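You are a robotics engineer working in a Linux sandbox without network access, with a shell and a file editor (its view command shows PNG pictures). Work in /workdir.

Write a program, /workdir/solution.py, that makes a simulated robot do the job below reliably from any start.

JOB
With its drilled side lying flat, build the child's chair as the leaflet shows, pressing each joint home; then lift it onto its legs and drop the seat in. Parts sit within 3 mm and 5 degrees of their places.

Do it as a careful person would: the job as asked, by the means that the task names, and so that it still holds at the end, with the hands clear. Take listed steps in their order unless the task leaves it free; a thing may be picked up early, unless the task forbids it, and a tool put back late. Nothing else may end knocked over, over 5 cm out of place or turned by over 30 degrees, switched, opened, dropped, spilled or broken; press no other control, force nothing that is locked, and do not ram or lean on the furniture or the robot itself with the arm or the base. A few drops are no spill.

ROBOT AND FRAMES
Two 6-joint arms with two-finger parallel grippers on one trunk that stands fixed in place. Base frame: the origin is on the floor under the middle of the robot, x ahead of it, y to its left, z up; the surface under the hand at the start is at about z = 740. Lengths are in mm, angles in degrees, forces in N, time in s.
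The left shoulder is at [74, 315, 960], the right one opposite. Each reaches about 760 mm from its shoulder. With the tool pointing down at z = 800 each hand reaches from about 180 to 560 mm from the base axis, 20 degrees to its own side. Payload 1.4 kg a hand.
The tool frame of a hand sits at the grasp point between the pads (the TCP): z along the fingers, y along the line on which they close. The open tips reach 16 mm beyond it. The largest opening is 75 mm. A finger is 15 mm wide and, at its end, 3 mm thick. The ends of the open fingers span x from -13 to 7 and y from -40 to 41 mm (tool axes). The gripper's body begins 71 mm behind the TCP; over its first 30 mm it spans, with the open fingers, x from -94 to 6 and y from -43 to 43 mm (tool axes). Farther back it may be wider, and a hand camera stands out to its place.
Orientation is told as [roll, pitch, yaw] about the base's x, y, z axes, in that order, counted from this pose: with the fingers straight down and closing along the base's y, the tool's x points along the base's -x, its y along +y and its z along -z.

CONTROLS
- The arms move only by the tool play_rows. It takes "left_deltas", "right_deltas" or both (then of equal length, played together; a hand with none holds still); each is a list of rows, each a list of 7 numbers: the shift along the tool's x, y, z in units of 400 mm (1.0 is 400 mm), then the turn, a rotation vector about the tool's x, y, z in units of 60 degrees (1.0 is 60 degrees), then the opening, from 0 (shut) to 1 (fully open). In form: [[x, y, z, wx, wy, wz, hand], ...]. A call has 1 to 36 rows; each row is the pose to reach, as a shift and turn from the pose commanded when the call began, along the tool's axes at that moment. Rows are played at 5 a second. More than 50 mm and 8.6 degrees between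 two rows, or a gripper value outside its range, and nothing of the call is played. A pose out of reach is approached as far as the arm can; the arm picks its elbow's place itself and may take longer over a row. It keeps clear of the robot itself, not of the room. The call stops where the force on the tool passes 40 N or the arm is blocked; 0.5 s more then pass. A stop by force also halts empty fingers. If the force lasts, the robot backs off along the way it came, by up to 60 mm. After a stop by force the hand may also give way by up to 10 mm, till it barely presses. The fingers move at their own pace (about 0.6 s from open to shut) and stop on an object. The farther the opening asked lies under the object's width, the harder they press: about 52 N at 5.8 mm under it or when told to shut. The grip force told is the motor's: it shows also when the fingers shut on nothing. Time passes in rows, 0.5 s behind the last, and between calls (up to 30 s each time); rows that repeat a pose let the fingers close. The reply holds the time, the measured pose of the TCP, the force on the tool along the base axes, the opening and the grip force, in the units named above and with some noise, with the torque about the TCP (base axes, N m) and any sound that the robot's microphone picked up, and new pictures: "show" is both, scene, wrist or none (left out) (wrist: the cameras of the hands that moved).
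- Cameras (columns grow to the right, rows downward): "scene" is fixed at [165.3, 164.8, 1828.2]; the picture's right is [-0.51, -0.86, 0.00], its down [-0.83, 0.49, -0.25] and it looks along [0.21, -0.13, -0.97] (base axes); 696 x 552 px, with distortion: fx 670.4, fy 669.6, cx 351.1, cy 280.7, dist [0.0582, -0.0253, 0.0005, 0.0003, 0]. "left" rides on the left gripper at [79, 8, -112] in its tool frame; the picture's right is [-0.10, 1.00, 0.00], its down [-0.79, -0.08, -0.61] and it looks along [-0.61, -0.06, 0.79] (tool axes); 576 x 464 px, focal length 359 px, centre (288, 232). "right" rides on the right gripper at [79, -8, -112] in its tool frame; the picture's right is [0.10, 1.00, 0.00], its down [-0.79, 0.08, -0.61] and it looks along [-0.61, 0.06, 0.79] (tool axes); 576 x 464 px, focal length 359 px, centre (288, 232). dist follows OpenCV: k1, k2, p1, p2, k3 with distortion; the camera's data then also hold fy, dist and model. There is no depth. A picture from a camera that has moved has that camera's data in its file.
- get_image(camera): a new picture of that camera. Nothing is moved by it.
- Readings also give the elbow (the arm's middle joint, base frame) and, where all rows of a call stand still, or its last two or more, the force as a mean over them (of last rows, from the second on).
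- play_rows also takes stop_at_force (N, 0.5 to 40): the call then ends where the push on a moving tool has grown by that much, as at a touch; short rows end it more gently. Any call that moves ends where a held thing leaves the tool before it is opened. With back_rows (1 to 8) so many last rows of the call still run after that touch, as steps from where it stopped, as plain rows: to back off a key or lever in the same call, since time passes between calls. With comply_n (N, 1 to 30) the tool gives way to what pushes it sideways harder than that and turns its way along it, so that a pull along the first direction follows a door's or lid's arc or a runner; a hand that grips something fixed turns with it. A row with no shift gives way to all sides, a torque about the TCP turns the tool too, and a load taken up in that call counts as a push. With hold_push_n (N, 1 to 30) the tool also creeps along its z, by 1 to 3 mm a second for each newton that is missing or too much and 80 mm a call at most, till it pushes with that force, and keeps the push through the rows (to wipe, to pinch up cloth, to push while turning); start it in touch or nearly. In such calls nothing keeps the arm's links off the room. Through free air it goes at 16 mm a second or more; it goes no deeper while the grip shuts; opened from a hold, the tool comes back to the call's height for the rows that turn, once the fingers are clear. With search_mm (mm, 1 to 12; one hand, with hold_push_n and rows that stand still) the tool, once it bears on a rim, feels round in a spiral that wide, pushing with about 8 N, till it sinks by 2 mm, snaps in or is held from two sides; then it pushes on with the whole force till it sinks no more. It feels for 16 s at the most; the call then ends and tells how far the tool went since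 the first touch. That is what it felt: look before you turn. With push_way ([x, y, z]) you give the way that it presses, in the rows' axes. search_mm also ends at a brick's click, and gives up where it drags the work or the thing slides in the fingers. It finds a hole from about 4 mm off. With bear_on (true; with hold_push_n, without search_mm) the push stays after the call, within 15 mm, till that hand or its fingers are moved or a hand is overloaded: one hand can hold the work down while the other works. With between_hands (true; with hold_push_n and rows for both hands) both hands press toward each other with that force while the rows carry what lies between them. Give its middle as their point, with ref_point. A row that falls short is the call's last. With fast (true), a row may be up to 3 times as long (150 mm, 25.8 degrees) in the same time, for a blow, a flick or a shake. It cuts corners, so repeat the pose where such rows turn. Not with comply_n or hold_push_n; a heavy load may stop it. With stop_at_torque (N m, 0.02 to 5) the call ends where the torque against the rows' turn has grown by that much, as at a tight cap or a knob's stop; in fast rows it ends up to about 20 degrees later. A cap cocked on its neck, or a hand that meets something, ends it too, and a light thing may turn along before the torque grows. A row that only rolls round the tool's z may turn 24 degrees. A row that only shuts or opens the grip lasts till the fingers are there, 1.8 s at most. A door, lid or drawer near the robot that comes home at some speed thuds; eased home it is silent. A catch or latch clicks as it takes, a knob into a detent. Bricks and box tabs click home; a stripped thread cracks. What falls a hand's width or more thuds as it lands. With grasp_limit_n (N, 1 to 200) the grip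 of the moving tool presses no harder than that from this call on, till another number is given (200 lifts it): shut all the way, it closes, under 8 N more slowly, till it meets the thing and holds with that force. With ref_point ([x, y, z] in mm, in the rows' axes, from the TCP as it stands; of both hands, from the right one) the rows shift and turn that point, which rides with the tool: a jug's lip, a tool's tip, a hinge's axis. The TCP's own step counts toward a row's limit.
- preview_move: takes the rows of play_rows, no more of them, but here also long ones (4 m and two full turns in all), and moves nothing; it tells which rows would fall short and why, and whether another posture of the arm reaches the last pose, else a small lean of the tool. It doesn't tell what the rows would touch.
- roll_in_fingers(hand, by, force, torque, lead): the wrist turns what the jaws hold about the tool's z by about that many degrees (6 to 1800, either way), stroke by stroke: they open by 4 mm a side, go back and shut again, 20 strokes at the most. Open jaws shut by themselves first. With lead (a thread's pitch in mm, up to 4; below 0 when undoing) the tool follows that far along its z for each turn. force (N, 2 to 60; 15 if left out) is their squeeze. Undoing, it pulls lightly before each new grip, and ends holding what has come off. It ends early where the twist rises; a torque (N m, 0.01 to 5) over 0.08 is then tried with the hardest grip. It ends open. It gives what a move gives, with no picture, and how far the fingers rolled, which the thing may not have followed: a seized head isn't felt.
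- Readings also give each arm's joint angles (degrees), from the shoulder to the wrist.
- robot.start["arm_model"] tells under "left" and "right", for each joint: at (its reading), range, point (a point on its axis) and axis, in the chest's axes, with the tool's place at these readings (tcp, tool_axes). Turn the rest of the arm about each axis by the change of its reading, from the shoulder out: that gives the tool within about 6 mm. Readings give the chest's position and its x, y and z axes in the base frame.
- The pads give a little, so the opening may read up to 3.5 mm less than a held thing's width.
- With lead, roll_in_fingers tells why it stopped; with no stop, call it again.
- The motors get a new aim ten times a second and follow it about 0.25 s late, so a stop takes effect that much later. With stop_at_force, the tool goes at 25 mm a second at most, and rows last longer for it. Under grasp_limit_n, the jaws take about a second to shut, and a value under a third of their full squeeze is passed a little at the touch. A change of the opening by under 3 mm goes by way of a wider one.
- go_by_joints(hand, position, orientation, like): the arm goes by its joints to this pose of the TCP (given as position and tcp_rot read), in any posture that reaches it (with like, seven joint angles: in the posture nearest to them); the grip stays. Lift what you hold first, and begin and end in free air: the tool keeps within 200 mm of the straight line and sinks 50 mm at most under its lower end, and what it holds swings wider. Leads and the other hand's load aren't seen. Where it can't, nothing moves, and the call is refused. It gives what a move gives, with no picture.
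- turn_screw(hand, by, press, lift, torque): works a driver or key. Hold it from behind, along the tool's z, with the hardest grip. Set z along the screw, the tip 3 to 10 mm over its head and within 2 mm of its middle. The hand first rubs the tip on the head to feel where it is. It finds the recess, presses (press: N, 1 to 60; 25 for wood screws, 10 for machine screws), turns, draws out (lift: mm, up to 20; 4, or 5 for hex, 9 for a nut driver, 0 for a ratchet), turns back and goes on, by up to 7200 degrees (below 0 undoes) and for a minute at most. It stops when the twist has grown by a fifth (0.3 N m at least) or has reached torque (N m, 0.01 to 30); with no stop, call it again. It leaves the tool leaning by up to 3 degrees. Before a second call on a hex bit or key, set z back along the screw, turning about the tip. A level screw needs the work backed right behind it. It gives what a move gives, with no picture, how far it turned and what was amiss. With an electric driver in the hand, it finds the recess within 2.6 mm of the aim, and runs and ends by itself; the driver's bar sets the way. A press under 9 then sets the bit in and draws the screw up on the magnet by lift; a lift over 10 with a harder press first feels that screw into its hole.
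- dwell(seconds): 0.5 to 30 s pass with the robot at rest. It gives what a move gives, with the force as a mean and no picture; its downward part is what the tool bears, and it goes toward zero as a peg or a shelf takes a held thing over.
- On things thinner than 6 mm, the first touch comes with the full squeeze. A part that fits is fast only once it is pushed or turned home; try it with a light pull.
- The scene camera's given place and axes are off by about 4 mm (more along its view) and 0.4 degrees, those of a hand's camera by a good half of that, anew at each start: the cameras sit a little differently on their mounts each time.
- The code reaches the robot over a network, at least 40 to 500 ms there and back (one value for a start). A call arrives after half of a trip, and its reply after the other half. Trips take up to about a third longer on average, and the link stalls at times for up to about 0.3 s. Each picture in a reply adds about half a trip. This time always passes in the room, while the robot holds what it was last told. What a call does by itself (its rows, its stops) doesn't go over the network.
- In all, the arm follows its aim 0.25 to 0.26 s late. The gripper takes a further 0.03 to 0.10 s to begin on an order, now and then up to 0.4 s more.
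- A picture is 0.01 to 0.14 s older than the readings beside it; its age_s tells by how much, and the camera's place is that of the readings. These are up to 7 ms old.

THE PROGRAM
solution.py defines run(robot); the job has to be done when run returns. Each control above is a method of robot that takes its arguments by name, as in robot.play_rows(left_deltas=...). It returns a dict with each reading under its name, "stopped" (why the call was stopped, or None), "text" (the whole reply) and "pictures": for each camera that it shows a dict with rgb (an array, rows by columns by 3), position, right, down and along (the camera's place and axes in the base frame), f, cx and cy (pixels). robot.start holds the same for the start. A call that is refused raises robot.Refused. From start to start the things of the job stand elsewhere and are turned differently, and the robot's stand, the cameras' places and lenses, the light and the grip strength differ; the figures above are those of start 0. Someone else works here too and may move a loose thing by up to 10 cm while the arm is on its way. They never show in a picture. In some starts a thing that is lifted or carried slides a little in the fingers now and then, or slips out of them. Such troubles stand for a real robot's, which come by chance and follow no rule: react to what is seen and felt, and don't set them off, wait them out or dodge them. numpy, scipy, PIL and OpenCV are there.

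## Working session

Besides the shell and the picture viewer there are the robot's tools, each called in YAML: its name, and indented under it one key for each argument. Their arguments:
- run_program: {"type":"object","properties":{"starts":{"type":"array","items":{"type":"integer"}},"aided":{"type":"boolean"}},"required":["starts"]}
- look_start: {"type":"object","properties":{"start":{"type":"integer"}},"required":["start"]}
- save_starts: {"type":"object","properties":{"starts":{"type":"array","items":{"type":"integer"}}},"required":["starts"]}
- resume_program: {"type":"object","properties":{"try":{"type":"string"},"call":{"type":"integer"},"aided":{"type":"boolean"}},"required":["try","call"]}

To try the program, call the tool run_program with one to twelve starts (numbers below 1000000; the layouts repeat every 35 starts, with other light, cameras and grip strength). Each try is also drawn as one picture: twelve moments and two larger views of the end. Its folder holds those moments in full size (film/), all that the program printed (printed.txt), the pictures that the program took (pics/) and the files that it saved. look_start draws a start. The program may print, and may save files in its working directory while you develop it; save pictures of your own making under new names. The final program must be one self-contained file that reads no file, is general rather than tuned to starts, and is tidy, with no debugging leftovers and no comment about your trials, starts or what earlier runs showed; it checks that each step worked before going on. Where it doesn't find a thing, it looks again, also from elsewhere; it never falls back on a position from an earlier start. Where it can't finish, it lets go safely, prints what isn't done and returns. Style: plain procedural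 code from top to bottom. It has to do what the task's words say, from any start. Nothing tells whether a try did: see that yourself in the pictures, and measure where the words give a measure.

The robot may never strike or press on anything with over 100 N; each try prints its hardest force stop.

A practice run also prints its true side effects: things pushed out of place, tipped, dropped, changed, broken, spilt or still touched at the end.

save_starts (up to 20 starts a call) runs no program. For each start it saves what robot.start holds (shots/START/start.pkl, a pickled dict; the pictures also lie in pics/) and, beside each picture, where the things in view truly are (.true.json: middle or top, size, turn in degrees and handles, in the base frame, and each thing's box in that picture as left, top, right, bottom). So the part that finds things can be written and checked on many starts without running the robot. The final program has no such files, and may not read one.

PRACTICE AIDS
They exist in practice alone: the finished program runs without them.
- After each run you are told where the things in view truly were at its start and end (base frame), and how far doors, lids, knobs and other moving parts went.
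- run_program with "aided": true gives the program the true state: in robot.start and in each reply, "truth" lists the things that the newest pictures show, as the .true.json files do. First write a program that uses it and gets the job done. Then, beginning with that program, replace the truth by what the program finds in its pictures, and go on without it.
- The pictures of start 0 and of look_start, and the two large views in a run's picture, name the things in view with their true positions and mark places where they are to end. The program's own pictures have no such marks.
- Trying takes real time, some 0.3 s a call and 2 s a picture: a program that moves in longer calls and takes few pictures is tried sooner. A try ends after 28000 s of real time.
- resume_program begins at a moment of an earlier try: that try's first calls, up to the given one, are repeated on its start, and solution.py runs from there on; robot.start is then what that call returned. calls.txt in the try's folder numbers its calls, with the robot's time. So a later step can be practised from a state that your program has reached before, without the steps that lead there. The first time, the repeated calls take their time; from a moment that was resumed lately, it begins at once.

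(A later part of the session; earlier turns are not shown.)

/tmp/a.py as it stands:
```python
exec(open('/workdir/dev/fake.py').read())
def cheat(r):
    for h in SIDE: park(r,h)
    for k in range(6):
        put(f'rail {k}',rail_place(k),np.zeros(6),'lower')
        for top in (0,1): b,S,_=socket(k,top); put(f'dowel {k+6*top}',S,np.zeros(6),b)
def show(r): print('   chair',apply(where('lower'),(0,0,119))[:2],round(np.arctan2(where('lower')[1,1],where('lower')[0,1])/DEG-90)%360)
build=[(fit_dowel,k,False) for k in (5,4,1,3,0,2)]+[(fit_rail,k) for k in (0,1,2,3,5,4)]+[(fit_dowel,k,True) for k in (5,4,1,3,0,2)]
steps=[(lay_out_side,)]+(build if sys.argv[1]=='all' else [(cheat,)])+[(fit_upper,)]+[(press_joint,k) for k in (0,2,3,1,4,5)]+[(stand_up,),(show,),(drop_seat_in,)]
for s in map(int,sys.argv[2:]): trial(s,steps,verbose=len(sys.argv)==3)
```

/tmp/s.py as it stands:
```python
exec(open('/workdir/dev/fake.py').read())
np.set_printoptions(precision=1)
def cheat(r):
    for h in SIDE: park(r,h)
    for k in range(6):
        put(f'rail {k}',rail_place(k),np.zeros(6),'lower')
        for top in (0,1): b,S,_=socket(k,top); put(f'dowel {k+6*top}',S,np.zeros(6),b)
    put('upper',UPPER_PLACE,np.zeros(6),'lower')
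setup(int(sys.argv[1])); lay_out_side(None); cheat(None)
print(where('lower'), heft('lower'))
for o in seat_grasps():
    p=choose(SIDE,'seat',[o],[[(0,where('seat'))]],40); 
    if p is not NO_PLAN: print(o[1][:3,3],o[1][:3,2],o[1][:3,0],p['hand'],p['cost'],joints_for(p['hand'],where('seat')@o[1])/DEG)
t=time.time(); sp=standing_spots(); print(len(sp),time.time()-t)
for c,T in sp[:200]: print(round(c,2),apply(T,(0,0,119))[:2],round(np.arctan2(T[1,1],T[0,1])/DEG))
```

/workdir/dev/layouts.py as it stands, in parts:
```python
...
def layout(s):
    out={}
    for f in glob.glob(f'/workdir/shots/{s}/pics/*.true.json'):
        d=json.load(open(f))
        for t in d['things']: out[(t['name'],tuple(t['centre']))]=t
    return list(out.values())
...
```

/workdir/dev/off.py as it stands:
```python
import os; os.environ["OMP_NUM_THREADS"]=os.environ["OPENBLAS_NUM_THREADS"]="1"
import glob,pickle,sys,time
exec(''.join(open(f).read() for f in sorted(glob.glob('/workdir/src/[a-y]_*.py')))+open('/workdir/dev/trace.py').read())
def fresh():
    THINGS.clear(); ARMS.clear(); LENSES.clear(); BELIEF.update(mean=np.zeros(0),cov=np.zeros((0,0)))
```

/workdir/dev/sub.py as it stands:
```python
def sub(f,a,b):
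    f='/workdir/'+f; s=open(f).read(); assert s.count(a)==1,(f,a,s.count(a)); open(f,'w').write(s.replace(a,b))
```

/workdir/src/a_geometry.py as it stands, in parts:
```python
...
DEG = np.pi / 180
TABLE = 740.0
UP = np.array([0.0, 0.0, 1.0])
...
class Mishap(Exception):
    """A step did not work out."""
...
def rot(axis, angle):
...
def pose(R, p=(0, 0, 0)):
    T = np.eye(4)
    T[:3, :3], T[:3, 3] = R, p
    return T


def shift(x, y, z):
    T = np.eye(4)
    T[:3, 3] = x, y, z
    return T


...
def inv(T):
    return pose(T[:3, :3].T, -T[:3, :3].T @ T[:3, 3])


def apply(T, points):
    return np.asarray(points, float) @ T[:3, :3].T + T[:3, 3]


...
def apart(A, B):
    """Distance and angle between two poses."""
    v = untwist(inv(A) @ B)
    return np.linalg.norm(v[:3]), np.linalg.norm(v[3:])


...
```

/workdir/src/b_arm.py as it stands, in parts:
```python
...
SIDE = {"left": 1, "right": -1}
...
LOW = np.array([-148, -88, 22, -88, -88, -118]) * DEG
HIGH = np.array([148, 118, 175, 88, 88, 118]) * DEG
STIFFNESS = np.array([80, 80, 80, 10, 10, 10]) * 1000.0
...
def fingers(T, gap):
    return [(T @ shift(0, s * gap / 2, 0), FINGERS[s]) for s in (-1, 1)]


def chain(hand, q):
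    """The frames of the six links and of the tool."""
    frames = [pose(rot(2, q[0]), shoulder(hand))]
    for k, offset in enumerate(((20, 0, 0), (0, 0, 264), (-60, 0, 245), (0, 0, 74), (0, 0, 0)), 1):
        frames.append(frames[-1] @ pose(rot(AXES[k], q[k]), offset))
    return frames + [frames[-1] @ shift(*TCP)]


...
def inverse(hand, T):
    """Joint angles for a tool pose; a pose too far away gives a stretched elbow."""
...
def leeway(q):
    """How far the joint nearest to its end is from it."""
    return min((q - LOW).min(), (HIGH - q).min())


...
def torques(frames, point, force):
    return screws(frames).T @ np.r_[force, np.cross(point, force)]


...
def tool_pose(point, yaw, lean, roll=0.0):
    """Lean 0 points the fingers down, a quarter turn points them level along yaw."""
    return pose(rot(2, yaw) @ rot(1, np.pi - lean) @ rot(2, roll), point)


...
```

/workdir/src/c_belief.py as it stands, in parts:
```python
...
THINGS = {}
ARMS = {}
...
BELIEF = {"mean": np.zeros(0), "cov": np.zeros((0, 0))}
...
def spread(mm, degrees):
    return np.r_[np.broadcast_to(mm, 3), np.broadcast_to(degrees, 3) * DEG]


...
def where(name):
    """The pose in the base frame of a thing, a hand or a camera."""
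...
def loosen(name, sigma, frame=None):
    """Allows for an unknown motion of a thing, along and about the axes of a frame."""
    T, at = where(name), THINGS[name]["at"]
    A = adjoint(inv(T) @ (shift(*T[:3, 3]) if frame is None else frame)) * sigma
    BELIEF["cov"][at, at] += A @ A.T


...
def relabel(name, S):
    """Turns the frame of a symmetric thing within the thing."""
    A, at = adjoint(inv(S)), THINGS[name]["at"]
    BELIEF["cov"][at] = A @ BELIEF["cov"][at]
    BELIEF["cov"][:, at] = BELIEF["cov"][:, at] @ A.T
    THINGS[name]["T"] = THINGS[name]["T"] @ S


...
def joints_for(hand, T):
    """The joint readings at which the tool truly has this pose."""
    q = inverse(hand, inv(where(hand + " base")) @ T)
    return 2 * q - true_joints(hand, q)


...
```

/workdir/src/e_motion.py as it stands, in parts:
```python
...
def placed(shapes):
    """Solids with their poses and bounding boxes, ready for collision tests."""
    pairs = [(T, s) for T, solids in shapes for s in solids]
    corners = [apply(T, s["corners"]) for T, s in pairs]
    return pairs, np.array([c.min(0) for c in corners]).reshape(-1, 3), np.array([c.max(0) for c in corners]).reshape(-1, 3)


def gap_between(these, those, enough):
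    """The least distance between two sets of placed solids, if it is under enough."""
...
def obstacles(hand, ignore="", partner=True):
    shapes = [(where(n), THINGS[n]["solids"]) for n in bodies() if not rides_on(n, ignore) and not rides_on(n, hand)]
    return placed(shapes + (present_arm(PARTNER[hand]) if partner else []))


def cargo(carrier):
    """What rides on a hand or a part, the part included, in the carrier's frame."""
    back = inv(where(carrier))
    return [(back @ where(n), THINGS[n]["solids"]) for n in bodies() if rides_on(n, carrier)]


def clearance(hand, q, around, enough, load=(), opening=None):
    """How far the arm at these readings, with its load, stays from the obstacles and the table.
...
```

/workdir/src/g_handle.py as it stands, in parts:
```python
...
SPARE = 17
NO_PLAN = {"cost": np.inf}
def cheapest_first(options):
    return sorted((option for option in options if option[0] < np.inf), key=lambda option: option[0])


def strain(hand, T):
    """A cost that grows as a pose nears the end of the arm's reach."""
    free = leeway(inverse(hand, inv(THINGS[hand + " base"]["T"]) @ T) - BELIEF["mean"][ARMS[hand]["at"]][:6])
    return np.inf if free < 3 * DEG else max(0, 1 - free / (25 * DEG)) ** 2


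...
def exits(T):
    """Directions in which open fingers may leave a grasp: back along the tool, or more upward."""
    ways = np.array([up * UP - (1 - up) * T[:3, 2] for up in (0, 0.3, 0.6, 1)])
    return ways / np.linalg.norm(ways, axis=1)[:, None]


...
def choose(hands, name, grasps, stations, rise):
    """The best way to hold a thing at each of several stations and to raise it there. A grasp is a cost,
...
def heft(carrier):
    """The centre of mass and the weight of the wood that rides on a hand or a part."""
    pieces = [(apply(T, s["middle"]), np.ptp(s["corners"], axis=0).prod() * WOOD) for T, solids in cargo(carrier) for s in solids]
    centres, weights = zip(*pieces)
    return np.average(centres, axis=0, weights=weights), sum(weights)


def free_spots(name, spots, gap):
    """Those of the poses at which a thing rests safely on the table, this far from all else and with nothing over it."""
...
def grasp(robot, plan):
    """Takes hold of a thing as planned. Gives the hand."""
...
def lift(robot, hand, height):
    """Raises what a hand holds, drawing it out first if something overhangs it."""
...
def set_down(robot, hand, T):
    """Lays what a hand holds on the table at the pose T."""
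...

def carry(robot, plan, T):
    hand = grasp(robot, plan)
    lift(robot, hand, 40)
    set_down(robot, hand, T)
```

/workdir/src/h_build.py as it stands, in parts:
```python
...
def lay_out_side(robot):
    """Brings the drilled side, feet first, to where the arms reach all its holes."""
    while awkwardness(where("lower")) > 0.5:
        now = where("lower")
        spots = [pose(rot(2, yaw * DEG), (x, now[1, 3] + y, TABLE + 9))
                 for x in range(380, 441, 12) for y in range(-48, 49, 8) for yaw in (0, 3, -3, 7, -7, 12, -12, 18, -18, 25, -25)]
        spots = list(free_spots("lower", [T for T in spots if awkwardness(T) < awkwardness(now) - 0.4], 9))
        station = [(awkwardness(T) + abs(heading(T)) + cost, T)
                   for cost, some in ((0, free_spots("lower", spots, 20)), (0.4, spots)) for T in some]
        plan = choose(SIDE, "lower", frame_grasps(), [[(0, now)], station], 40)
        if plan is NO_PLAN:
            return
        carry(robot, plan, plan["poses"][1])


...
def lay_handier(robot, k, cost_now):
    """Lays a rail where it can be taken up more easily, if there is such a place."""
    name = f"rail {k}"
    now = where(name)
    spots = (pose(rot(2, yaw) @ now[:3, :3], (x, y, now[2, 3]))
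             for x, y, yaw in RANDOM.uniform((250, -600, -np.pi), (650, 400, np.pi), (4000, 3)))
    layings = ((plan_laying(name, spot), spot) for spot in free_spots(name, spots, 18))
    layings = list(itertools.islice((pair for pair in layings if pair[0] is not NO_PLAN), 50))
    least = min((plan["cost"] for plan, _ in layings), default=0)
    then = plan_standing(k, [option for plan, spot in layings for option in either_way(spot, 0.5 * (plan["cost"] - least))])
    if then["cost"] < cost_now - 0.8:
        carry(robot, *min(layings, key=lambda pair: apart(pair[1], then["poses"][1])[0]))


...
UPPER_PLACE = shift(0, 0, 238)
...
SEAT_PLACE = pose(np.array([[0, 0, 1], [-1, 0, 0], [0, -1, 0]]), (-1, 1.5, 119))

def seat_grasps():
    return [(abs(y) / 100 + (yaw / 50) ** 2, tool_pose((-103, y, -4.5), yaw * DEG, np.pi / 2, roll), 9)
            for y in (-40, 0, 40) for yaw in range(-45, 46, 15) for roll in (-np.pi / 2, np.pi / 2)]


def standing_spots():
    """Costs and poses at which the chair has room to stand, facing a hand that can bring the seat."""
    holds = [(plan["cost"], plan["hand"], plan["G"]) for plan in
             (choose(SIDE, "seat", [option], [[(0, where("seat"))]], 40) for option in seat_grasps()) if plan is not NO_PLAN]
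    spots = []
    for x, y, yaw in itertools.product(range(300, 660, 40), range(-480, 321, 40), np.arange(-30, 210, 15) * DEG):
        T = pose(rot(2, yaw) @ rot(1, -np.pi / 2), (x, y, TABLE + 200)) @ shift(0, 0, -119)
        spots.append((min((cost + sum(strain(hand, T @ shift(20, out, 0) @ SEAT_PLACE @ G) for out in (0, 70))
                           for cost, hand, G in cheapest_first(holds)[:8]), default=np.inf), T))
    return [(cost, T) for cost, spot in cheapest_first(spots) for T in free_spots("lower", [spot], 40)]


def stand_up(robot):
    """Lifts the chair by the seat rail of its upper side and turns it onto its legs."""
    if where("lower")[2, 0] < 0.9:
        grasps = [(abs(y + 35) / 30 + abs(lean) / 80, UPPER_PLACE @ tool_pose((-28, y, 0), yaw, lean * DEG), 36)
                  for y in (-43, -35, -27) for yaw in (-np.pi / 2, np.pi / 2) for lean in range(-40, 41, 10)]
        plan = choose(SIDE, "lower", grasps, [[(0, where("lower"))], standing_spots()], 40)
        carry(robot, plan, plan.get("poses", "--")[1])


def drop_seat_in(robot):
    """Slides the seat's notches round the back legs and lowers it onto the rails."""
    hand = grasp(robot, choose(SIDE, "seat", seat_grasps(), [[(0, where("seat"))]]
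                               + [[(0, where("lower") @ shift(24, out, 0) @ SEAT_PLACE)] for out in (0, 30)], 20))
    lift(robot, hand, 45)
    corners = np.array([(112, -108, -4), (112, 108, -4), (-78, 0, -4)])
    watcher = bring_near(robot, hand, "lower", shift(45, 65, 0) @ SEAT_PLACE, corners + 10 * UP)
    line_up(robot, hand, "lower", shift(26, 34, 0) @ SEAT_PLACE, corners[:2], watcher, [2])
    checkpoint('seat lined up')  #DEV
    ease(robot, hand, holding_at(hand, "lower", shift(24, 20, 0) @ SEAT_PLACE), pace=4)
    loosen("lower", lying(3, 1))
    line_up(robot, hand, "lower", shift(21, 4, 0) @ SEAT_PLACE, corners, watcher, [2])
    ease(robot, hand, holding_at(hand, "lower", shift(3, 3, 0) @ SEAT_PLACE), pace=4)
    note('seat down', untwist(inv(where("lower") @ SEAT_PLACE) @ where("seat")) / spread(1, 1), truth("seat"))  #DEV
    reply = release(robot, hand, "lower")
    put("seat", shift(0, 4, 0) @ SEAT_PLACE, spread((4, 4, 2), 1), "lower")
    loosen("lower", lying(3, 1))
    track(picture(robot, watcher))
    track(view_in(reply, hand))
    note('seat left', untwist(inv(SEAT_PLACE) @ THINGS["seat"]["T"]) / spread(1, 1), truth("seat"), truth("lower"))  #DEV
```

```bash
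cd /workdir && cat > /tmp/s2.py <<'E'
exec(open('/tmp/s.py').read().split("print(where")[0])
print(where('seat')[:3,3])
for hand in SIDE:
  around=obstacles(hand,'seat',False)
  for c,G,w in seat_grasps():
    T=where('seat')@G; q=joints_for(hand,T)
    if leeway(q)>-12*DEG: print(hand,G[:3,3],G[:3,2],G[:3,0],q/DEG,round(leeway(q)/DEG),round(clearance(hand,q,around,22,opening=26)), [round(strain(hand,shift(*w*50)@T),1) for w in exits(T)], gap_between(placed(fingers(G, 9 + SPARE)), placed(cargo('seat')), 9))
E
python3 /tmp/s2.py 16; cat dev/layouts.py; python3 - <<'E'
import sys; sys.path.insert(0,'/workdir/dev'); from layouts import layout
for s in range(35):
    L=layout(s); print(s,[(t['centre'],t['yaw']) for t in L if 'drop' in t['name'] or 'left side' in t['name']])
E
```

```text
[ 675. -230.  809.]
left [-103.   -40.    -4.5] [ 0.7 -0.7  0. ] [-0.7 -0.7 -0. ] [-43.7 107.   14.1 -31.5   0.7 -85.8] -8 -1 [0, 0, 0, inf] 8.499999999999998
left [-103.   -40.    -4.5] [ 0.7 -0.7  0. ] [ 0.7  0.7 -0. ] [-52.1 106.8  14.1 -31.3  -7.7  94.3] -8 -1 [np.float64(0.0), np.float64(0.0), np.float64(0.0), inf] 8.499999999999998
left [-103.   -40.    -4.5] [ 0.9 -0.5  0. ] [-0.5 -0.9 -0. ] [-48.  107.1  14.1 -31.7 -18.6 -85.8] -8 -1 [0, 0, 0, np.float64(0.5)] 8.499999999999998
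left [-103.   -40.    -4.5] [ 0.9 -0.5  0. ] [ 0.5  0.9 -0. ] [-55.6 106.1  14.1 -30.6 -26.2  94.3] -8 -1 [inf, np.float64(0.6), inf, inf] 8.499999999999998
left [-103.   -40.    -4.5] [ 1.  -0.3  0. ] [-0.3 -1.  -0. ] [-52.2 106.8  14.1 -31.3 -37.8 -85.8] -8 -1 [np.float64(0.0), 0, np.float64(0.1), inf] 8.499999999999998
left [-103.   -40.    -4.5] [ 1.  -0.3  0. ] [ 0.3  1.  -0. ] [-58.2 105.2  14.1 -29.7 -43.8  94.3] -8 -1 [inf, inf, inf, inf] 8.499999999999998
left [-103.   -40.    -4.5] [1. 0. 0.] [ 0. -1. -0.] [-55.7 106.1  14.1 -30.6 -56.3 -85.8] -8 -1 [inf, inf, inf, inf] 8.499999999999998
left [-103.   -40.    -4.5] [1. 0. 0.] [ 0.  1. -0.] [-59.6 104.2  14.1 -28.7 -60.2  94.3] -8 -1 [inf, inf, inf, inf] 8.499999999999998
left [-103.   -40.    -4.5] [1.  0.3 0. ] [ 0.3 -1.  -0. ] [-58.2 105.1  14.1 -29.7 -73.8 -85.8] -8 -1 [inf, inf, inf, inf] 8.499999999999998
left [-103.   -40.    -4.5] [1.  0.3 0. ] [-0.3  1.  -0. ] [-60.1 103.2  14.1 -27.8 -75.6  94.3] -8 -1 [inf, inf, inf, inf] 8.499999999999998
left [-103.     0.    -4.5] [ 0.7 -0.7  0. ] [-0.7 -0.7 -0. ] [-40.9  94.8  41.1 -46.2   3.5 -85.8] 19 -1 [np.float64(0.0), 0, 0, 0] 8.499999999999998
left [-103.     0.    -4.5] [ 0.7 -0.7  0. ] [ 0.7  0.7 -0. ] [-49.7  95.6  39.3 -45.2  -5.3  94.3] 17 -1 [np.float64(0.0), np.float64(0.0), np.float64(0.0), np.float64(0.0)] 8.499999999999998
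left [-103.     0.    -4.5] [ 0.9 -0.5  0. ] [-0.5 -0.9 -0. ] [-45.4  92.4  46.4 -49.2 -15.9 -85.8] 24 -1 [np.float64(0.0), 0, 0, 0] 8.499999999999998
left [-103.     0.    -4.5] [ 0.9 -0.5  0. ] [ 0.5  0.9 -0. ] [-53.5 107.1  14.1 -31.6 -24.1  94.3] -8 -1 [np.float64(0.0), np.float64(0.0), np.float64(0.0), np.float64(0.6)] 8.499999999999996
left [-103.     0.    -4.5] [ 1.  -0.3  0. ] [-0.3 -1.  -0. ] [-49.8  95.8  38.9 -45.  -35.4 -85.8] 17 -1 [0, 0, 0, 0] 8.499999999999998
left [-103.     0.    -4.5] [ 1.  -0.3  0. ] [ 0.3  1.  -0. ] [-56.3 106.1  14.1 -30.6 -41.9  94.3] -8 -1 [inf, inf, inf, inf] 8.499999999999998
left [-103.     0.    -4.5] [1. 0. 0.] [ 0. -1. -0.] [-53.6 107.1  14.1 -31.6 -54.2 -85.8] -8 -1 [np.float64(0.0), np.float64(0.0), np.float64(0.0), np.float64(0.7)] 8.499999999999998
left [-103.     0.    -4.5] [1. 0. 0.] [ 0.  1. -0.] [-58.  105.   14.1 -29.5 -58.5  94.3] -8 -1 [inf, inf, inf, inf] 8.499999999999998
left [-103.     0.    -4.5] [1.  0.3 0. ] [ 0.3 -1.  -0. ] [-56.4 106.1  14.1 -30.6 -71.9 -85.8] -8 -1 [inf, inf, inf, inf] 8.499999999999998
left [-103.     0.    -4.5] [1.  0.3 0. ] [-0.3  1.  -0. ] [-58.5 104.   14.1 -28.5 -74.1  94.3] -8 -1 [inf, inf, inf, inf] 8.499999999999998
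left [-103.     0.    -4.5] [0.9 0.5 0. ] [ 0.5 -0.9 -0. ] [-58.  105.   14.1 -29.5 -88.6 -85.8] -8 -1 [inf, inf, inf, inf] 8.499999999999998
left [-103.     0.    -4.5] [0.9 0.5 0. ] [-0.5  0.9 -0. ] [-58.1 103.   14.1 -27.6 -88.7  94.3] -8 -1 [inf, inf, inf, inf] 8.499999999999998
left [-103.    40.    -4.5] [ 0.7 -0.7  0. ] [-0.7 -0.7 -0. ] [-37.7  87.1  58.8 -56.3   6.7 -85.8] 31 -1 [np.float64(0.1), np.float64(0.0), 0, 0] 8.499999999999998
left [-103.    40.    -4.5] [ 0.7 -0.7  0. ] [ 0.7  0.7 -0. ] [-47.   86.5  60.2 -57.1  -2.6  94.3] 24 -1 [np.float64(0.1), np.float64(0.0), np.float64(0.0), np.float64(0.0)] 8.499999999999998
left [-103.    40.    -4.5] [ 0.9 -0.5  0. ] [-0.5 -0.9 -0. ] [-42.4  85.2  63.4 -59.  -13.  -85.8] 29 -1 [np.float64(0.1), np.float64(0.1), np.float64(0.0), 0] 8.499999999999998
left [-103.    40.    -4.5] [ 0.9 -0.5  0. ] [ 0.5  0.9 -0. ] [-51.1  92.   47.4 -49.7 -21.7  94.3] 24 -1 [np.float64(0.0), np.float64(0.0), np.float64(0.0), np.float64(0.0)] 8.499999999999996
left [-103.    40.    -4.5] [ 1.  -0.3  0. ] [-0.3 -1.  -0. ] [-47.1  86.6  60.  -57.  -32.7 -85.8] 31 -1 [np.float64(0.0), np.float64(0.0), 0, 0] 8.499999999999998
left [-103.    40.    -4.5] [ 1.  -0.3  0. ] [ 0.3  1.  -0. ] [-54.2 107.1  14.1 -31.6 -39.8  94.3] -8 -1 [np.float64(0.0), np.float64(0.0), np.float64(0.0), np.float64(0.6)] 8.499999999999998
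left [-103.    40.    -4.5] [1. 0. 0.] [ 0. -1. -0.] [-51.2  92.2  46.9 -49.4 -51.8 -85.8] 25 -1 [0, 0, 0, 0] 8.499999999999998
left [-103.    40.    -4.5] [1. 0. 0.] [ 0.  1. -0.] [-56.1 105.9  14.1 -30.4 -56.7  94.3] -8 -1 [inf, inf, inf, inf] 8.499999999999998
left [-103.    40.    -4.5] [1.  0.3 0. ] [ 0.3 -1.  -0. ] [-54.3 107.1  14.1 -31.6 -69.9 -85.8] -8 -1 [np.float64(0.5), np.float64(0.2), np.float64(0.2), np.float64(0.8)] 8.499999999999998
left [-103.    40.    -4.5] [1.  0.3 0. ] [-0.3  1.  -0. ] [-56.8 104.7  14.1 -29.3 -72.4  94.3] -8 -1 [inf, inf, inf, inf] 8.499999999999998
left [-103.    40.    -4.5] [0.9 0.5 0. ] [ 0.5 -0.9 -0. ] [-56.1 105.9  14.1 -30.4 -86.7 -85.8] -8 -1 [inf, inf, inf, inf] 8.499999999999998
left [-103.    40.    -4.5] [0.9 0.5 0. ] [-0.5  0.9 -0. ] [-56.5 103.7  14.1 -28.2 -87.1  94.3] -8 -1 [inf, inf, inf, inf] 8.499999999999998
right [-103.   -40.    -4.5] [ 0.7 -0.7  0. ] [-0.7 -0.7 -0. ] [ 22.8  74.9  92.8 -76.1  65.9 -88.4] 12 13 [np.float64(0.4), np.float64(0.4), np.float64(0.2), np.float64(0.1)] 8.499999999999998
right [-103.   -40.    -4.5] [ 0.7 -0.7  0. ] [ 0.7  0.7 -0. ] [ 17.8  69.5 115.5 -93.5  60.9  91.7] -5 -1 [inf, inf, inf, inf] 8.499999999999998
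right [-103.   -40.    -4.5] [ 0.9 -0.5  0. ] [-0.5 -0.9 -0. ] [ 21.3  71.4 105.8 -85.6  49.3 -88.4] 2 17 [inf, inf, inf, np.float64(0.5)] 8.499999999999998
right [-103.   -40.    -4.5] [ 0.9 -0.5  0. ] [ 0.5  0.9 -0. ] [ 12.3  68.9 122.2 -99.5  40.3  91.7] -12 -1 [inf, inf, inf, inf] 8.499999999999998
right [-103.   -40.    -4.5] [ 1.  -0.3  0. ] [-0.3 -1.  -0. ] [ 17.7  69.5 115.7 -93.7  30.8 -88.4] -6 -1 [inf, inf, inf, inf] 8.499999999999998
right [-103.   -40.    -4.5] [1. 0. 0.] [ 0. -1. -0.] [ 12.2  68.9 122.4 -99.6  10.2 -88.4] -12 -1 [inf, inf, inf, inf] 8.499999999999998
right [-103.   -40.    -4.5] [1.  0.3 0. ] [-0.3  1.  -0. ] [ -8.6  69.1 119.1 -96.7 -25.6  91.7] -9 -1 [inf, inf, inf, inf] 8.499999999999998
right [-103.   -40.    -4.5] [0.9 0.5 0. ] [-0.5  0.9 -0. ] [-13.1  70.4 110.6 -89.4 -45.1  91.7] -1 -1 [inf, inf, inf, np.float64(0.7)] 8.499999999999998
right [-103.   -40.    -4.5] [0.7 0.7 0. ] [ 0.7 -0.7 -0. ] [ -8.8  69.1 119.  -96.5 -55.7 -88.4] -9 -1 [inf, inf, inf, inf] 8.499999999999998
right [-103.   -40.    -4.5] [0.7 0.7 0. ] [-0.7  0.7 -0. ] [-15.5  73.1  99.  -80.5 -62.5  91.7] 8 16 [inf, np.float64(0.7), np.float64(0.4), np.float64(0.3)] 8.499999999999998
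right [-103.     0.    -4.5] [ 0.7 -0.7  0. ] [-0.7 -0.7 -0. ] [ 27.3  76.7  87.2 -72.3  70.3 -88.4] 16 -1 [np.float64(0.3), np.float64(0.3), np.float64(0.2), np.float64(0.1)] 8.499999999999998
right [-103.     0.    -4.5] [ 0.7 -0.7  0. ] [ 0.7  0.7 -0. ] [ 23.4  70.1 111.9 -90.4  66.4  91.7] -2 -1 [inf, inf, inf, inf] 8.499999999999998
right [-103.     0.    -4.5] [ 0.9 -0.5  0. ] [-0.5 -0.9 -0. ] [ 26.2  72.5 101.2 -82.1  54.2 -88.4] 6 -1 [inf, inf, np.float64(0.5), np.float64(0.3)] 8.499999999999998
right [-103.     0.    -4.5] [ 0.9 -0.5  0. ] [ 0.5  0.9 -0. ] [ 18.5  69.1 119.7 -97.2  46.5  91.7] -9 -1 [inf, inf, inf, inf] 8.499999999999996
right [-103.     0.    -4.5] [ 1.  -0.3  0. ] [-0.3 -1.  -0. ] [ 23.3  70.1 112.2 -90.6  36.3 -88.4] -3 -1 [inf, inf, inf, inf] 8.499999999999998
right [-103.     0.    -4.5] [1. 0. 0.] [ 0. -1. -0.] [ 18.3  69.  119.9 -97.3  16.3 -88.4] -9 -1 [inf, inf, inf, inf] 8.499999999999998
right [-103.     0.    -4.5] [1.  0.3 0. ] [-0.3  1.  -0. ] [ -2.4  69.  120.1 -97.5 -19.4  91.7] -10 -1 [inf, inf, inf, inf] 8.499999999999998
right [-103.     0.    -4.5] [0.9 0.5 0. ] [-0.5  0.9 -0. ] [ -7.4  70.  112.5 -90.9 -39.4  91.7] -3 -1 [inf, inf, inf, inf] 8.499999999999998
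right [-103.     0.    -4.5] [0.7 0.7 0. ] [ 0.7 -0.7 -0. ] [ -2.5  69.  119.9 -97.4 -49.5 -88.4] -9 -1 [inf, inf, inf, inf] 8.499999999999998
right [-103.     0.    -4.5] [0.7 0.7 0. ] [-0.7  0.7 -0. ] [-10.4  72.4 101.7 -82.5 -57.4  91.7] 6 17 [inf, inf, np.float64(0.6), np.float64(0.4)] 8.499999999999998
right [-103.    40.    -4.5] [ 0.7 -0.7  0. ] [-0.7 -0.7 -0. ] [ 31.4  79.2  80.1 -67.7  74.4 -88.4] 14 -1 [np.float64(0.5), np.float64(0.4), np.float64(0.3), np.float64(0.2)] 8.499999999999998
right [-103.    40.    -4.5] [ 0.7 -0.7  0. ] [ 0.7  0.7 -0. ] [ 28.5  71.1 107.2 -86.7  71.5  91.7] 1 -1 [inf, inf, np.float64(0.7), np.float64(0.6)] 8.499999999999998
right [-103.    40.    -4.5] [ 0.9 -0.5  0. ] [-0.5 -0.9 -0. ] [ 30.7  74.1  95.4 -77.9  58.8 -88.4] 10 -1 [np.float64(0.6), np.float64(0.5), np.float64(0.3), np.float64(0.2)] 8.499999999999998
right [-103.    40.    -4.5] [ 0.9 -0.5  0. ] [ 0.5  0.9 -0. ] [ 24.2  69.5 116.1 -94.   52.2  91.7] -6 -1 [inf, inf, inf, inf] 8.499999999999996
right [-103.    40.    -4.5] [ 1.  -0.3  0. ] [-0.3 -1.  -0. ] [ 28.4  71.  107.5 -86.9  41.4 -88.4] 1 -1 [inf, inf, inf, np.float64(0.6)] 8.499999999999998
right [-103.    40.    -4.5] [ 1.  -0.3  0. ] [ 0.3  1.  -0. ] [ 18.1  68.9 121.4 -98.7  31.1  91.7] -11 -1 [inf, inf, inf, inf] 8.499999999999998
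right [-103.    40.    -4.5] [1. 0. 0.] [ 0. -1. -0.] [ 24.1  69.4 116.3 -94.1  22.1 -88.4] -6 -1 [inf, inf, inf, inf] 8.499999999999998
right [-103.    40.    -4.5] [1. 0. 0.] [ 0.  1. -0.] [  10.9   68.9  122.7 -100.     8.9   91.7] -12 -1 [inf, inf, inf, inf] 8.499999999999998
right [-103.    40.    -4.5] [1.  0.3 0. ] [ 0.3 -1.  -0. ] [ 17.9  68.9 121.5 -98.8   0.9 -88.4] -11 -1 [inf, inf, inf, inf] 8.499999999999998
right [-103.    40.    -4.5] [1.  0.3 0. ] [-0.3  1.  -0. ] [  3.9  69.  120.  -97.4 -13.   91.7] -9 -1 [inf, inf, inf, inf] 8.499999999999998
right [-103.    40.    -4.5] [0.9 0.5 0. ] [ 0.5 -0.9 -0. ] [  10.7   68.9  122.7 -100.   -21.3  -88.4] -12 -1 [inf, inf, inf, inf] 8.499999999999998
right [-103.    40.    -4.5] [0.9 0.5 0. ] [-0.5  0.9 -0. ] [ -1.6  69.9 113.3 -91.6 -33.6  91.7] -4 -1 [inf, inf, inf, inf] 8.499999999999998
right [-103.    40.    -4.5] [0.7 0.7 0. ] [ 0.7 -0.7 -0. ] [  3.8  69.  119.9 -97.3 -43.2 -88.4] -9 -1 [inf, inf, inf, inf] 8.499999999999998
right [-103.    40.    -4.5] [0.7 0.7 0. ] [-0.7  0.7 -0. ] [ -5.1  72.  103.2 -83.6 -52.1  91.7] 4 16 [inf, inf, np.float64(0.7), np.float64(0.4)] 8.499999999999998
import json,glob,numpy as np
def layout(s):
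    out={}
    for f in glob.glob(f'/workdir/shots/{s}/pics/*.true.json'):
        d=json.load(open(f))
        for t in d['things']: out[(t['name'],tuple(t['centre']))]=t
    return list(out.values())
if __name__=='__main__':
  for s in range(35):
    L=layout(s); f=lambda k:' '.join(f"({t['centre'][0]:.0f},{t['centre'][1]:.0f},{t['yaw']+90:.0f})" for t in sorted(L,key=lambda t:-t['centre'][1]) if k in t['name'])
    print(s,'L',f('left side'),'U',f('right side'),'S',f('drop-in'),'P',f('pine'),'T',f('thin'),'W',f('wide'))
0 [([422.0, 3.0, 749.0], -87.0), ([575.0, -280.0, 797.0], -90.0)]
1 [([400.0, -78.0, 749.0], -91.0), ([575.0, -380.0, 797.0], -90.0)]
2 [([413.0, 25.0, 749.0], -89.0), ([575.0, -280.0, 797.0], -90.0)]
3 [([510.0, -42.0, 749.0], -95.0), ([675.0, -330.0, 797.0], -90.0)]
4 [([447.0, -108.0, 749.0], -93.0), ([625.0, -380.0, 797.0], -90.0)]
5 [([383.0, -93.0, 749.0], -84.0), ([575.0, -380.0, 797.0], -90.0)]
6 [([479.0, -2.0, 749.0], -89.0), ([675.0, -280.0, 797.0], -90.0)]
7 [([417.0, -89.0, 749.0], -87.0), ([575.0, -380.0, 797.0], -90.0)]
8 [([441.0, -137.0, 749.0], -97.0), ([625.0, -430.0, 797.0], -90.0)]
9 [([468.0, -54.0, 749.0], -86.0), ([625.0, -330.0, 797.0], -90.0)]
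10 [([475.0, -116.0, 749.0], -89.0), ([675.0, -430.0, 797.0], -90.0)]
11 [([375.0, 37.0, 749.0], -90.0), ([575.0, -230.0, 797.0], -90.0)]
12 [([479.0, -42.0, 749.0], -96.0), ([675.0, -330.0, 797.0], -90.0)]
13 [([420.0, -55.0, 749.0], -94.0), ([575.0, -330.0, 797.0], -90.0)]
14 [([400.0, -83.0, 749.0], -84.0), ([575.0, -380.0, 797.0], -90.0)]
15 [([519.0, -75.0, 749.0], -89.0), ([675.0, -380.0, 797.0], -90.0)]
16 [([492.0, 56.0, 749.0], -92.0), ([675.0, -230.0, 797.0], -90.0)]
17 [([497.0, -55.0, 749.0], -86.0), ([675.0, -330.0, 797.0], -90.0)]
18 [([498.0, 26.0, 749.0], -93.0), ([675.0, -280.0, 797.0], -90.0)]
19 [([480.0, 10.0, 749.0], -88.0), ([675.0, -280.0, 797.0], -90.0)]
20 [([413.0, -30.0, 749.0], -88.0), ([575.0, -330.0, 797.0], -90.0)]
21 [([405.0, 70.0, 749.0], -89.0), ([575.0, -230.0, 797.0], -90.0)]
22 [([422.0, -29.0, 749.0], -93.0), ([575.0, -330.0, 797.0], -90.0)]
23 [([477.0, -28.0, 749.0], -85.0), ([675.0, -330.0, 797.0], -90.0)]
24 [([373.0, -1.0, 749.0], 94.0), ([575.0, -280.0, 797.0], -90.0)]
25 [([449.0, -52.0, 749.0], -94.0), ([625.0, -330.0, 797.0], -90.0)]
26 [([483.0, -32.0, 749.0], -89.0), ([625.0, -330.0, 797.0], -90.0)]
27 [([420.0, -55.0, 749.0], -93.0), ([575.0, -330.0, 797.0], -90.0)]
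28 [([499.0, 10.0, 749.0], -85.0), ([675.0, -280.0, 797.0], -90.0)]
29 [([419.0, 19.0, 749.0], -85.0), ([575.0, -280.0, 797.0], -90.0)]
30 [([370.0, -132.0, 749.0], -90.0), ([575.0, -430.0, 797.0], -90.0)]
31 [([494.0, -159.0, 749.0], -89.0), ([675.0, -430.0, 797.0], -90.0)]
32 [([456.0, 8.0, 749.0], -96.0), ([625.0, -280.0, 797.0], -90.0)]
33 [([378.0, 25.0, 749.0], -92.0), ([575.0, -280.0, 797.0], -90.0)]
34 [([417.0, -138.0, 749.0], -89.0), ([625.0, -430.0, 797.0], -90.0)]
```

```bash
cd /workdir && cat > /tmp/s3.py <<'E'
exec(open('/workdir/dev/off.py').read())
np.set_printoptions(precision=0)
for sx in (575,625,675):
  for sy in (-230,-280,-330,-380,-430):
    out=[]
    for hand in SIDE:
      best=[]
      for y in (-80,-40,0,40,80):
        for dy in (-30,-15,0,15,30):
          yaw=np.arctan2(-y,103)+dy*DEG
          if abs(yaw)>55*DEG: continue
          for roll in (-1,1):
            for dip in range(0,50,2):
              q=inverse(hand,tool_pose((sx-103,sy+y,804.5),yaw,np.pi/2-dip*DEG,roll*np.pi/2))
              if leeway(q)>8*DEG: best.append((dip,y,dy,roll)); break
      out.append((sorted(best)[:2],sorted(b for b in best if b[2]==0)[:1],sorted(b for b in best if b[1]==0==b[2])[:1]))
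    print(sx,sy,'R',out[1],'L',out[0][1])
print('level tool at the chair')
for r in range(350,800,25):
    q=inverse('right',tool_pose((60+r,-300,937),0,np.pi/2,np.pi/2)); print(r,q/DEG)
E
python3 /tmp/s3.py
```

```text
575 -230 R ([(4, -80, 15, 1), (4, 40, -15, -1)], [(4, 80, 0, -1)], [(22, 0, 0, -1)]) L [(0, 0, 0, -1)]
575 -280 R ([(4, -40, 30, 1), (4, 80, 0, -1)], [(4, 80, 0, -1)], [(24, 0, 0, -1)]) L [(0, 40, 0, -1)]
575 -330 R ([(4, -80, 0, 1), (4, 40, -30, -1)], [(4, -80, 0, 1)], [(24, 0, 0, 1)]) L [(0, 40, 0, -1)]
575 -380 R ([(4, -40, 15, 1), (4, 80, -15, -1)], [(6, -80, 0, 1)], [(22, 0, 0, 1)]) L [(0, 80, 0, -1)]
575 -430 R ([(2, -80, -15, 1), (4, -40, 15, -1)], [(6, -40, 0, 1)], [(18, 0, 0, 1)]) L []
625 -230 R ([(0, 80, 0, -1), (2, -80, 15, 1)], [(0, 80, 0, -1)], [(18, 0, 0, -1)]) L [(0, 0, 0, -1)]
625 -280 R ([(2, -40, 30, 1), (2, 40, -30, -1)], [(2, 80, 0, -1)], [(20, 0, 0, -1)]) L [(0, 40, 0, -1)]
625 -330 R ([(2, -80, 0, 1), (2, 40, -30, -1)], [(2, -80, 0, 1)], [(20, 0, 0, -1)]) L [(0, 80, 0, -1)]
625 -380 R ([(0, -80, 0, 1), (2, -40, 15, 1)], [(0, -80, 0, 1)], [(18, 0, 0, 1)]) L [(4, 80, 0, -1)]
625 -430 R ([(0, -80, -15, 1), (0, -40, 15, 1)], [(4, -40, 0, 1)], [(14, 0, 0, 1)]) L []
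675 -230 R ([(0, -80, 15, 1), (0, -40, 30, 1)], [(0, 80, 0, -1)], [(12, 0, 0, -1)]) L [(0, 40, 0, -1)]
675 -280 R ([(0, -80, 0, 1), (0, -80, 15, 1)], [(0, -80, 0, 1)], [(14, 0, 0, -1)]) L [(0, 40, 0, -1)]
675 -330 R ([(0, -80, 0, 1), (0, -40, 15, 1)], [(0, -80, 0, 1)], [(14, 0, 0, -1)]) L [(0, 80, 0, -1)]
675 -380 R ([(0, -80, -15, 1), (0, -80, 0, 1)], [(0, -80, 0, 1)], [(12, 0, 0, 1)]) L []
675 -430 R ([(0, -80, -15, 1), (0, -80, 0, -1)], [(0, -80, 0, -1)], [(10, 0, 0, 1)]) L []
level tool at the chair
350 [ -13.   31.  172. -113.  -13.   90.]
375 [ -12.   30.  167. -107.  -12.   90.]
400 [ -11.   30.  161. -101.  -11.   90.]
425 [-10.  31. 155. -96. -10.  90.]
450 [ -9.  32. 150. -92.  -9.  90.]
475 [ -8.  34. 144. -88.  -8.  90.]
500 [ -8.  36. 137. -83.  -8.  90.]
525 [ -7.  38. 131. -80.  -7.  90.]
550 [ -7.  41. 125. -76.  -7.  90.]
575 [ -6.  44. 118. -72.  -6.  90.]
600 [ -6.  47. 111. -68.  -6.  90.]
625 [ -5.  50. 103. -63.  -5.  90.]
650 [ -5.  54.  95. -59.  -5.  90.]
675 [ -5.  58.  86. -54.  -5.  90.]
700 [ -5.  63.  76. -49.  -5.  90.]
725 [ -5.  68.  64. -42.  -5.  90.]
750 [ -4.  75.  49. -35.  -4.  90.]
775 [ -4.  93.  14. -16.  -4.  90.]
```

```bash
cd /workdir && cat dev/sub.py && cat > /tmp/p.py <<'E'
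import sys; sys.path.insert(0,'/workdir/dev'); from sub import sub
sub('e_motion','''def aim_at(hand, q):
    """The aim at which the soft joints come to rest at these readings, under the hand's burden."""
    frames, (point, weight) = chain(hand, q), ARMS[hand]["burden"]
    return q + ARMS[hand]["bias"] + torques(frames, apply(frames[6], point), UP * weight) / STIFFNESS
''','''def sag(hand, q, point, weight):
    """How far the soft joints give under a weight at a point of the tool's frame."""
    frames = chain(hand, q)
    return torques(frames, apply(frames[6], point), -UP * weight) / STIFFNESS


def aim_at(hand, q):
    """The aim at which the joints come to rest at these readings, under the hand's burden."""
    return np.clip(q + ARMS[hand]["bias"] - sag(hand, q, *ARMS[hand]["burden"]), LOW - DEG, HIGH + DEG)
''')
sub('e_motion','''    frames = chain(hand, arm["q"])
    give = torques(frames, apply(frames[6] @ inv(where(hand)), point), -UP * force) / STIFFNESS
    rest = arm["aim"]
''','''    rest, give = arm["aim"], sag(hand, arm["q"], apply(inv(where(hand)), point), force)
''')
sub('g_handle','''def strain(hand, T):
    """A cost that grows as a pose nears the end of the arm's reach."""
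    free = leeway(inverse(hand, inv(THINGS[hand + " base"]["T"]) @ T) - BELIEF["mean"][ARMS[hand]["at"]][:6])
''','''def strain(hand, T, centre=None, weight=0):
    """A cost that grows as a pose, with a weight at a centre in the tool's frame, nears the end of the arm's reach."""
    q = inverse(hand, inv(THINGS[hand + " base"]["T"]) @ T) - BELIEF["mean"][ARMS[hand]["at"]][:6]
    free = leeway(q)
    if weight > 2 and free > 0:
        free = min(free, leeway(q - sag(hand, q, centre, weight)) + 2 * DEG)
''')
sub('g_handle','''    options, load = [], placed(cargo(name))
''','''    options, load, (centre, weight) = [], placed(cargo(name)), heft(name)
''')
sub('g_handle','''                reached.append((np.inf if tools[2] is None else c + strain(hand, tools[1]), T, tools))
''','''                c += strain(hand, tools[1], apply(inv(G), centre), weight)
                reached.append((np.inf if tools[2] is None else c, T, tools))
''')
E
python3 /tmp/p.py; grep -n "range" -A3 <(python3 -c "
import pickle;s=pickle.load(open('/workdir/shots/0/start.pkl','rb'));print([ (j['range'],j['axis']) for j in s['arm_model']['left']['joints']] if 'joints' in s['arm_model']['left'] else s['arm_model']['left'])") | head; python3 -c "
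import pickle;s=pickle.load(open('/workdir/shots/0/start.pkl','rb'));print(s['arm_model']['left'])"
```

```text
def sub(f,a,b):
    f='/workdir/'+f; s=open(f).read(); assert s.count(a)==1,(f,a,s.count(a)); open(f,'w').write(s.replace(a,b))
1:{'at': [-46.73, 3.7, 0.0, 105.63, 70.08, 90.74, -46.67], 'range': [[-148.0, 173.0], [-88.0, 118.0], [0.0, 0.0], [2.0, 175.0], [-88.0, 88.0], [2.0, 178.0], [-118.0, 118.0]], 'point': [[60.0, 300.0, -40.9], [73.7, 314.5, 0.0], [73.7, 314.5, 0.0], [85.4, 327.0, 263.4], [257.5, 509.8, 238.9], [285.1, 539.1, 165.4], [257.9, 510.9, 129.7]], 'axis': [[0.0, 0.0, -1.0], [-0.7282, 0.6854, 0.0], [0.0, 0.0, 0.0], [-0.7282, 0.6854, 0.0], [-0.7282, 0.6854, 0.0], [0.6854, 0.7281, 0.0102], [0.0025, -0.0163, 0.9999]], 'slides': [False, False, False, False, False, False, False], 'tcp': [213.6, 513.0, -1.2], 'tool_axes': [[-1.0, -0.0012, 0.0024], [-0.0011, 0.9999, 0.0163], [-0.0025, 0.0163, -0.9999]]}
{'at': [-46.73, 3.7, 0.0, 105.63, 70.08, 90.74, -46.67], 'range': [[-148.0, 173.0], [-88.0, 118.0], [0.0, 0.0], [2.0, 175.0], [-88.0, 88.0], [2.0, 178.0], [-118.0, 118.0]], 'point': [[60.0, 300.0, -40.9], [73.7, 314.5, 0.0], [73.7, 314.5, 0.0], [85.4, 327.0, 263.4], [257.5, 509.8, 238.9], [285.1, 539.1, 165.4], [257.9, 510.9, 129.7]], 'axis': [[0.0, 0.0, -1.0], [-0.7282, 0.6854, 0.0], [0.0, 0.0, 0.0], [-0.7282, 0.6854, 0.0], [-0.7282, 0.6854, 0.0], [0.6854, 0.7281, 0.0102], [0.0025, -0.0163, 0.9999]], 'slides': [False, False, False, False, False, False, False], 'tcp': [213.6, 513.0, -1.2], 'tool_axes': [[-1.0, -0.0012, 0.0024], [-0.0011, 0.9999, 0.0163], [-0.0025, 0.0163, -0.9999]]}Traceback (most recent call last):
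  File "/tmp/p.py", line 2, in <module>
    sub('e_motion','''def aim_at(hand, q):
    ~~~^^^^^^^^^^^^^^^^^^^^^^^^^^^^^^^^^^^
        """The aim at which the soft joints come to rest at these readings, under the hand's burden."""
        ^^^^^^^^^^^^^^^^^^^^^^^^^^^^^^^^^^^^^^^^^^^^^^^^^^^^^^^^^^^^^^^^^^^^^^^^^^^^^^^^^^^^^^^^^^^^^^^
    ...<10 lines>...
        return np.clip(q + ARMS[hand]["bias"] - sag(hand, q, *ARMS[hand]["burden"]), LOW - DEG, HIGH + DEG)
        ^^^^^^^^^^^^^^^^^^^^^^^^^^^^^^^^^^^^^^^^^^^^^^^^^^^^^^^^^^^^^^^^^^^^^^^^^^^^^^^^^^^^^^^^^^^^^^^^^^^
    ''')
    ^^^^
  File "/workdir/dev/sub.py", line 2, in sub
    f='/workdir/'+f; s=open(f).read(); assert s.count(a)==1,(f,a,s.count(a)); open(f,'w').write(s.replace(a,b))
                       ~~~~^^^
FileNotFoundError: [Errno 2] No such file or directory: '/workdir/e_motion'
```

```bash
cd /workdir && cat > dev/sub.py <<'E'
def sub(f,a,b):
    f='/workdir/'+(f if '.' in f else f'src/{f}.py'); s=open(f).read(); assert s.count(a)==1,(f,a,s.count(a)); open(f,'w').write(s.replace(a,b))
def between(f,a,b,new):
    f='/workdir/'+(f if '.' in f else f'src/{f}.py'); s=open(f).read(); assert s.count(a)==1,(f,a,s.count(a)); i=s.index(a); j=s.index(b,i+1) if b else len(s); open(f,'w').write(s[:i]+new+s[j:])
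E
sed -i 's/LOW - DEG, HIGH + DEG)/LOW + np.array([1, 1, -6, 1, 1, 1]) * DEG, HIGH - DEG)/' /tmp/p.py && python3 /tmp/p.py && cat > /tmp/p.py <<'E'
import sys; sys.path.insert(0,'/workdir/dev'); from sub import *
between('h_build','def seat_grasps():','    corners = np.array([(112','''def seat_grasps():
    """Grasps of the seat's front edge that point about at its middle."""
    return [(abs(y) / 300 + abs(swerve), tool_pose((-103, y, -4.5), np.arctan2(-y, 103) + swerve, np.pi / 2, roll), 9)
            for y in (-70, -35, 0, 35, 70) for swerve in (-0.2, 0, 0.2) for roll in (-np.pi / 2, np.pi / 2)]


def seat_tilts():
    """A wrist that cannot lie level takes the seat at a slant; the seat then tips to suit the fingers."""
    return [(dip / 30, where("seat") @ pose(rot(1, dip * DEG), (-103, 0, -4.5)) @ shift(103, 0, 4.5)) for dip in range(0, 25, 6)]


def standing_spots():
    """Costs and poses at which the chair has room to stand, facing a hand that can bring the seat."""
    plans = (choose([hand], "seat", [option], [seat_tilts()], 60) for hand in SIDE for option in seat_grasps())
    holds, spots = cheapest_first((plan["cost"], plan["hand"], plan["G"]) for plan in plans)[:12], []
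    for x, y, yaw in itertools.product(range(300, 740, 40), range(-520, 401, 40), np.arange(-30, 211, 15) * DEG):
        T = pose(rot(2, yaw) @ rot(1, -np.pi / 2), (x, y, TABLE + 200)) @ shift(0, 0, -119)
        if next(free_spots("lower", [T], 35), None) is not None:
            spots.append((min((cost + sum(strain(hand, T @ shift(20, out, 0) @ SEAT_PLACE @ G, inv(G)[:3, 3], 3) for out in (0, 70))
                               for cost, hand, G in holds), default=np.inf), T))
    return cheapest_first(spots)


def stand_up(robot):
    """Lifts the chair by the seat rail of its upper side and turns it onto its legs."""
    if where("lower")[2, 0] < 0.9:
        grasps = [(abs(lean) / 80, UPPER_PLACE @ tool_pose((-28, -34, 0), yaw, lean * DEG), 36)
                  for yaw in (-np.pi / 2, np.pi / 2) for lean in range(-40, 41, 10)]
        carry(robot, choose(SIDE, "lower", grasps, [[(0, where("lower"))], standing_spots()], 30))


def drop_seat_in(robot):
    """Slides the seat's notches round the back legs and lowers it onto the rails."""
    plan = choose(SIDE, "seat", seat_grasps(), [seat_tilts()] + [[(0, where("lower") @ shift(24, out, 0) @ SEAT_PLACE)] for out in (0, 30)], 20)
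    if plan is NO_PLAN:
        raise Mishap("no arm can take the seat to the chair")
    tilt = inv(where("seat")) @ plan["poses"][0]
    hand = grasp(robot, dict(plan, G=tilt @ plan["G"]))
    relabel("seat", tilt)
    loosen("seat", spread(1, 3), where(hand))
    lift(robot, hand, 50 + 200 * tilt[0, 2])
''')
sub('g_handle','''def carry(robot, plan, T):
    hand = grasp(robot, plan)
    lift(robot, hand, 40)
    set_down(robot, hand, T)''','''def carry(robot, plan):
    """Takes a thing from its plan's first station to the second, on the table."""
    hand = grasp(robot, plan)
    lift(robot, hand, 40)
    set_down(robot, hand, plan["poses"][1])''')
sub('h_build','carry(robot, plan, plan["poses"][1])','carry(robot, plan)')
sub('h_build','''        carry(robot, *min(layings, key=lambda pair: apart(pair[1], then["poses"][1])[0]))''','''        plan, _ = min(layings, key=lambda pair: apart(pair[1], then["poses"][1])[0])
        carry(robot, dict(plan, poses=plan["poses"][::-1]))''')
E
python3 /tmp/p.py; time python3 /tmp/a.py end 0;  time python3 /tmp/a.py end 16
```

```text
Traceback (most recent call last):
  File "/tmp/a.py", line 10, in <module>
    for s in map(int,sys.argv[2:]): trial(s,steps,verbose=len(sys.argv)==3)
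                                    ~~~~~^^^^^^^^^^^^^^^^^^^^^^^^^^^^^^^^^^
  File "<string>", line 31, in trial
  File "<string>", line 1854, in stand_up
  File "<string>", line 1840, in standing_spots
  File "<string>", line 1281, in cheapest_first
  File "<string>", line 1281, in <genexpr>
  File "<string>", line 1840, in <genexpr>
KeyError: 'hand'

real	0m8.919s
user	0m7.964s
sys	0m0.192s
Traceback (most recent call last):
  File "/tmp/a.py", line 10, in <module>
    for s in map(int,sys.argv[2:]): trial(s,steps,verbose=len(sys.argv)==3)
                                    ~~~~~^^^^^^^^^^^^^^^^^^^^^^^^^^^^^^^^^^
  File "<string>", line 31, in trial
  File "<string>", line 1854, in stand_up
  File "<string>", line 1840, in standing_spots
  File "<string>", line 1281, in cheapest_first
  File "<string>", line 1281, in <genexpr>
  File "<string>", line 1840, in <genexpr>
KeyError: 'hand'

real	0m16.128s
user	0m15.118s
sys	0m0.117s
```

```bash
cd /workdir && cat > /tmp/p.py <<'E'
import sys; sys.path.insert(0,'/workdir/dev'); from sub import *
between('h_build','    holds, spots = cheapest_first((plan','def stand_up','''    holds = cheapest_first((plan["cost"], plan["hand"], plan["G"]) for plan in plans if plan is not NO_PLAN)[:12]
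    spots = (pose(rot(2, yaw * DEG) @ rot(1, -np.pi / 2), (x, y, TABLE + 200)) @ shift(0, 0, -119)
             for x in range(300, 740, 40) for y in range(-520, 401, 40) for yaw in range(-30, 211, 15))
    return cheapest_first((min((cost + sum(strain(hand, T @ shift(20, out, 0) @ SEAT_PLACE @ G, inv(G)[:3, 3], 3) for out in (0, 70))
                                for cost, hand, G in holds), default=np.inf), T) for T in free_spots("lower", spots, 35))


''')
E
python3 /tmp/p.py; (time python3 /tmp/a.py end 0) 2>&1 & (time python3 /tmp/a.py end 16) 2>&1 ; wait
```

```text
0 [392.  19.] FAIL stand_up [] no arm gets at the part 12s sim 175 lL1.0 uL1.1 jL0.2 jL0.2 jR0.2 jR0.2 jR0.4 jR0.5
   plan lower left 1.0049255166634454 [-0. -0. -1.] [-28. -23.  11.] [-47.  64.  57.  58.   1.  39.] [-49.  55.  75.  50.   1.  40.]
   plan upper left 1.0796119369077464 [-0. -0. -1.] [-28. -18.  10.] [ -2.  29. 124.  25.  31.  87.] [-40.  22.  75.  62.  24.  45.]
   plan joint left 0.18852786185743012 25.0
   plan joint left 0.19049050544167154 25.0
   plan joint right 0.20809875794741592 25.0
   plan joint right 0.22139256682542238 25.0
   plan joint right 0.3608652381980153 35.0
   plan joint right 0.5353981633974483 45.0

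real	0m12.799s
user	0m12.325s
sys	0m0.070s
   chair [340. 400.] 90
16 [340. 519.] FAIL drop_seat_in [] the right arm has no room where it is to go 24s sim 257 lL1.1 uL1.4 jL0.2 jL0.2 jR0.2 jR0.2 jR0.4 jR0.5 lR1.4 sR1.9
   plan lower left 1.0814774467608512 [-0. -0. -1.] [-28. -23.  11.] [-37.  67.  52.  61.   0.  59.] [-46.  51.  82.  46.   0.  47.]
   plan upper left 1.3599228688643812 [-0. -0. -1.] [-28. -18.  10.] [  8.  39. 106.  39.  30. 103.] [-36.  19.  80.  62.  24.  53.]
   plan joint left 0.18695517973325945 25.0
   plan joint left 0.19168619754073332 25.0
   plan joint right 0.1937159259740656 25.0
   plan joint right 0.2114887859651656 25.0
   plan joint right 0.3608652381980153 35.0
   plan joint right 0.5353981633974483 45.0
   plan lower right 1.4159976627258462 [ 0.  0. -1.] [-28. -34. 238.] [ 41.  23.  77.  61. -24. -44.] [ 49.  69.  69. -47. -73. -88.]
   plan seat right 1.9038640250395704 [ 1.  1. -0.] [-103.  -35.   -4.] [-12.  54. 114. -49. -43.  85.] [ 84.  58.  69. -18.  50. 111.] [ 87.  57.  70. -17.  53. 113.]

real	0m24.874s
user	0m22.808s
sys	0m0.144s
```

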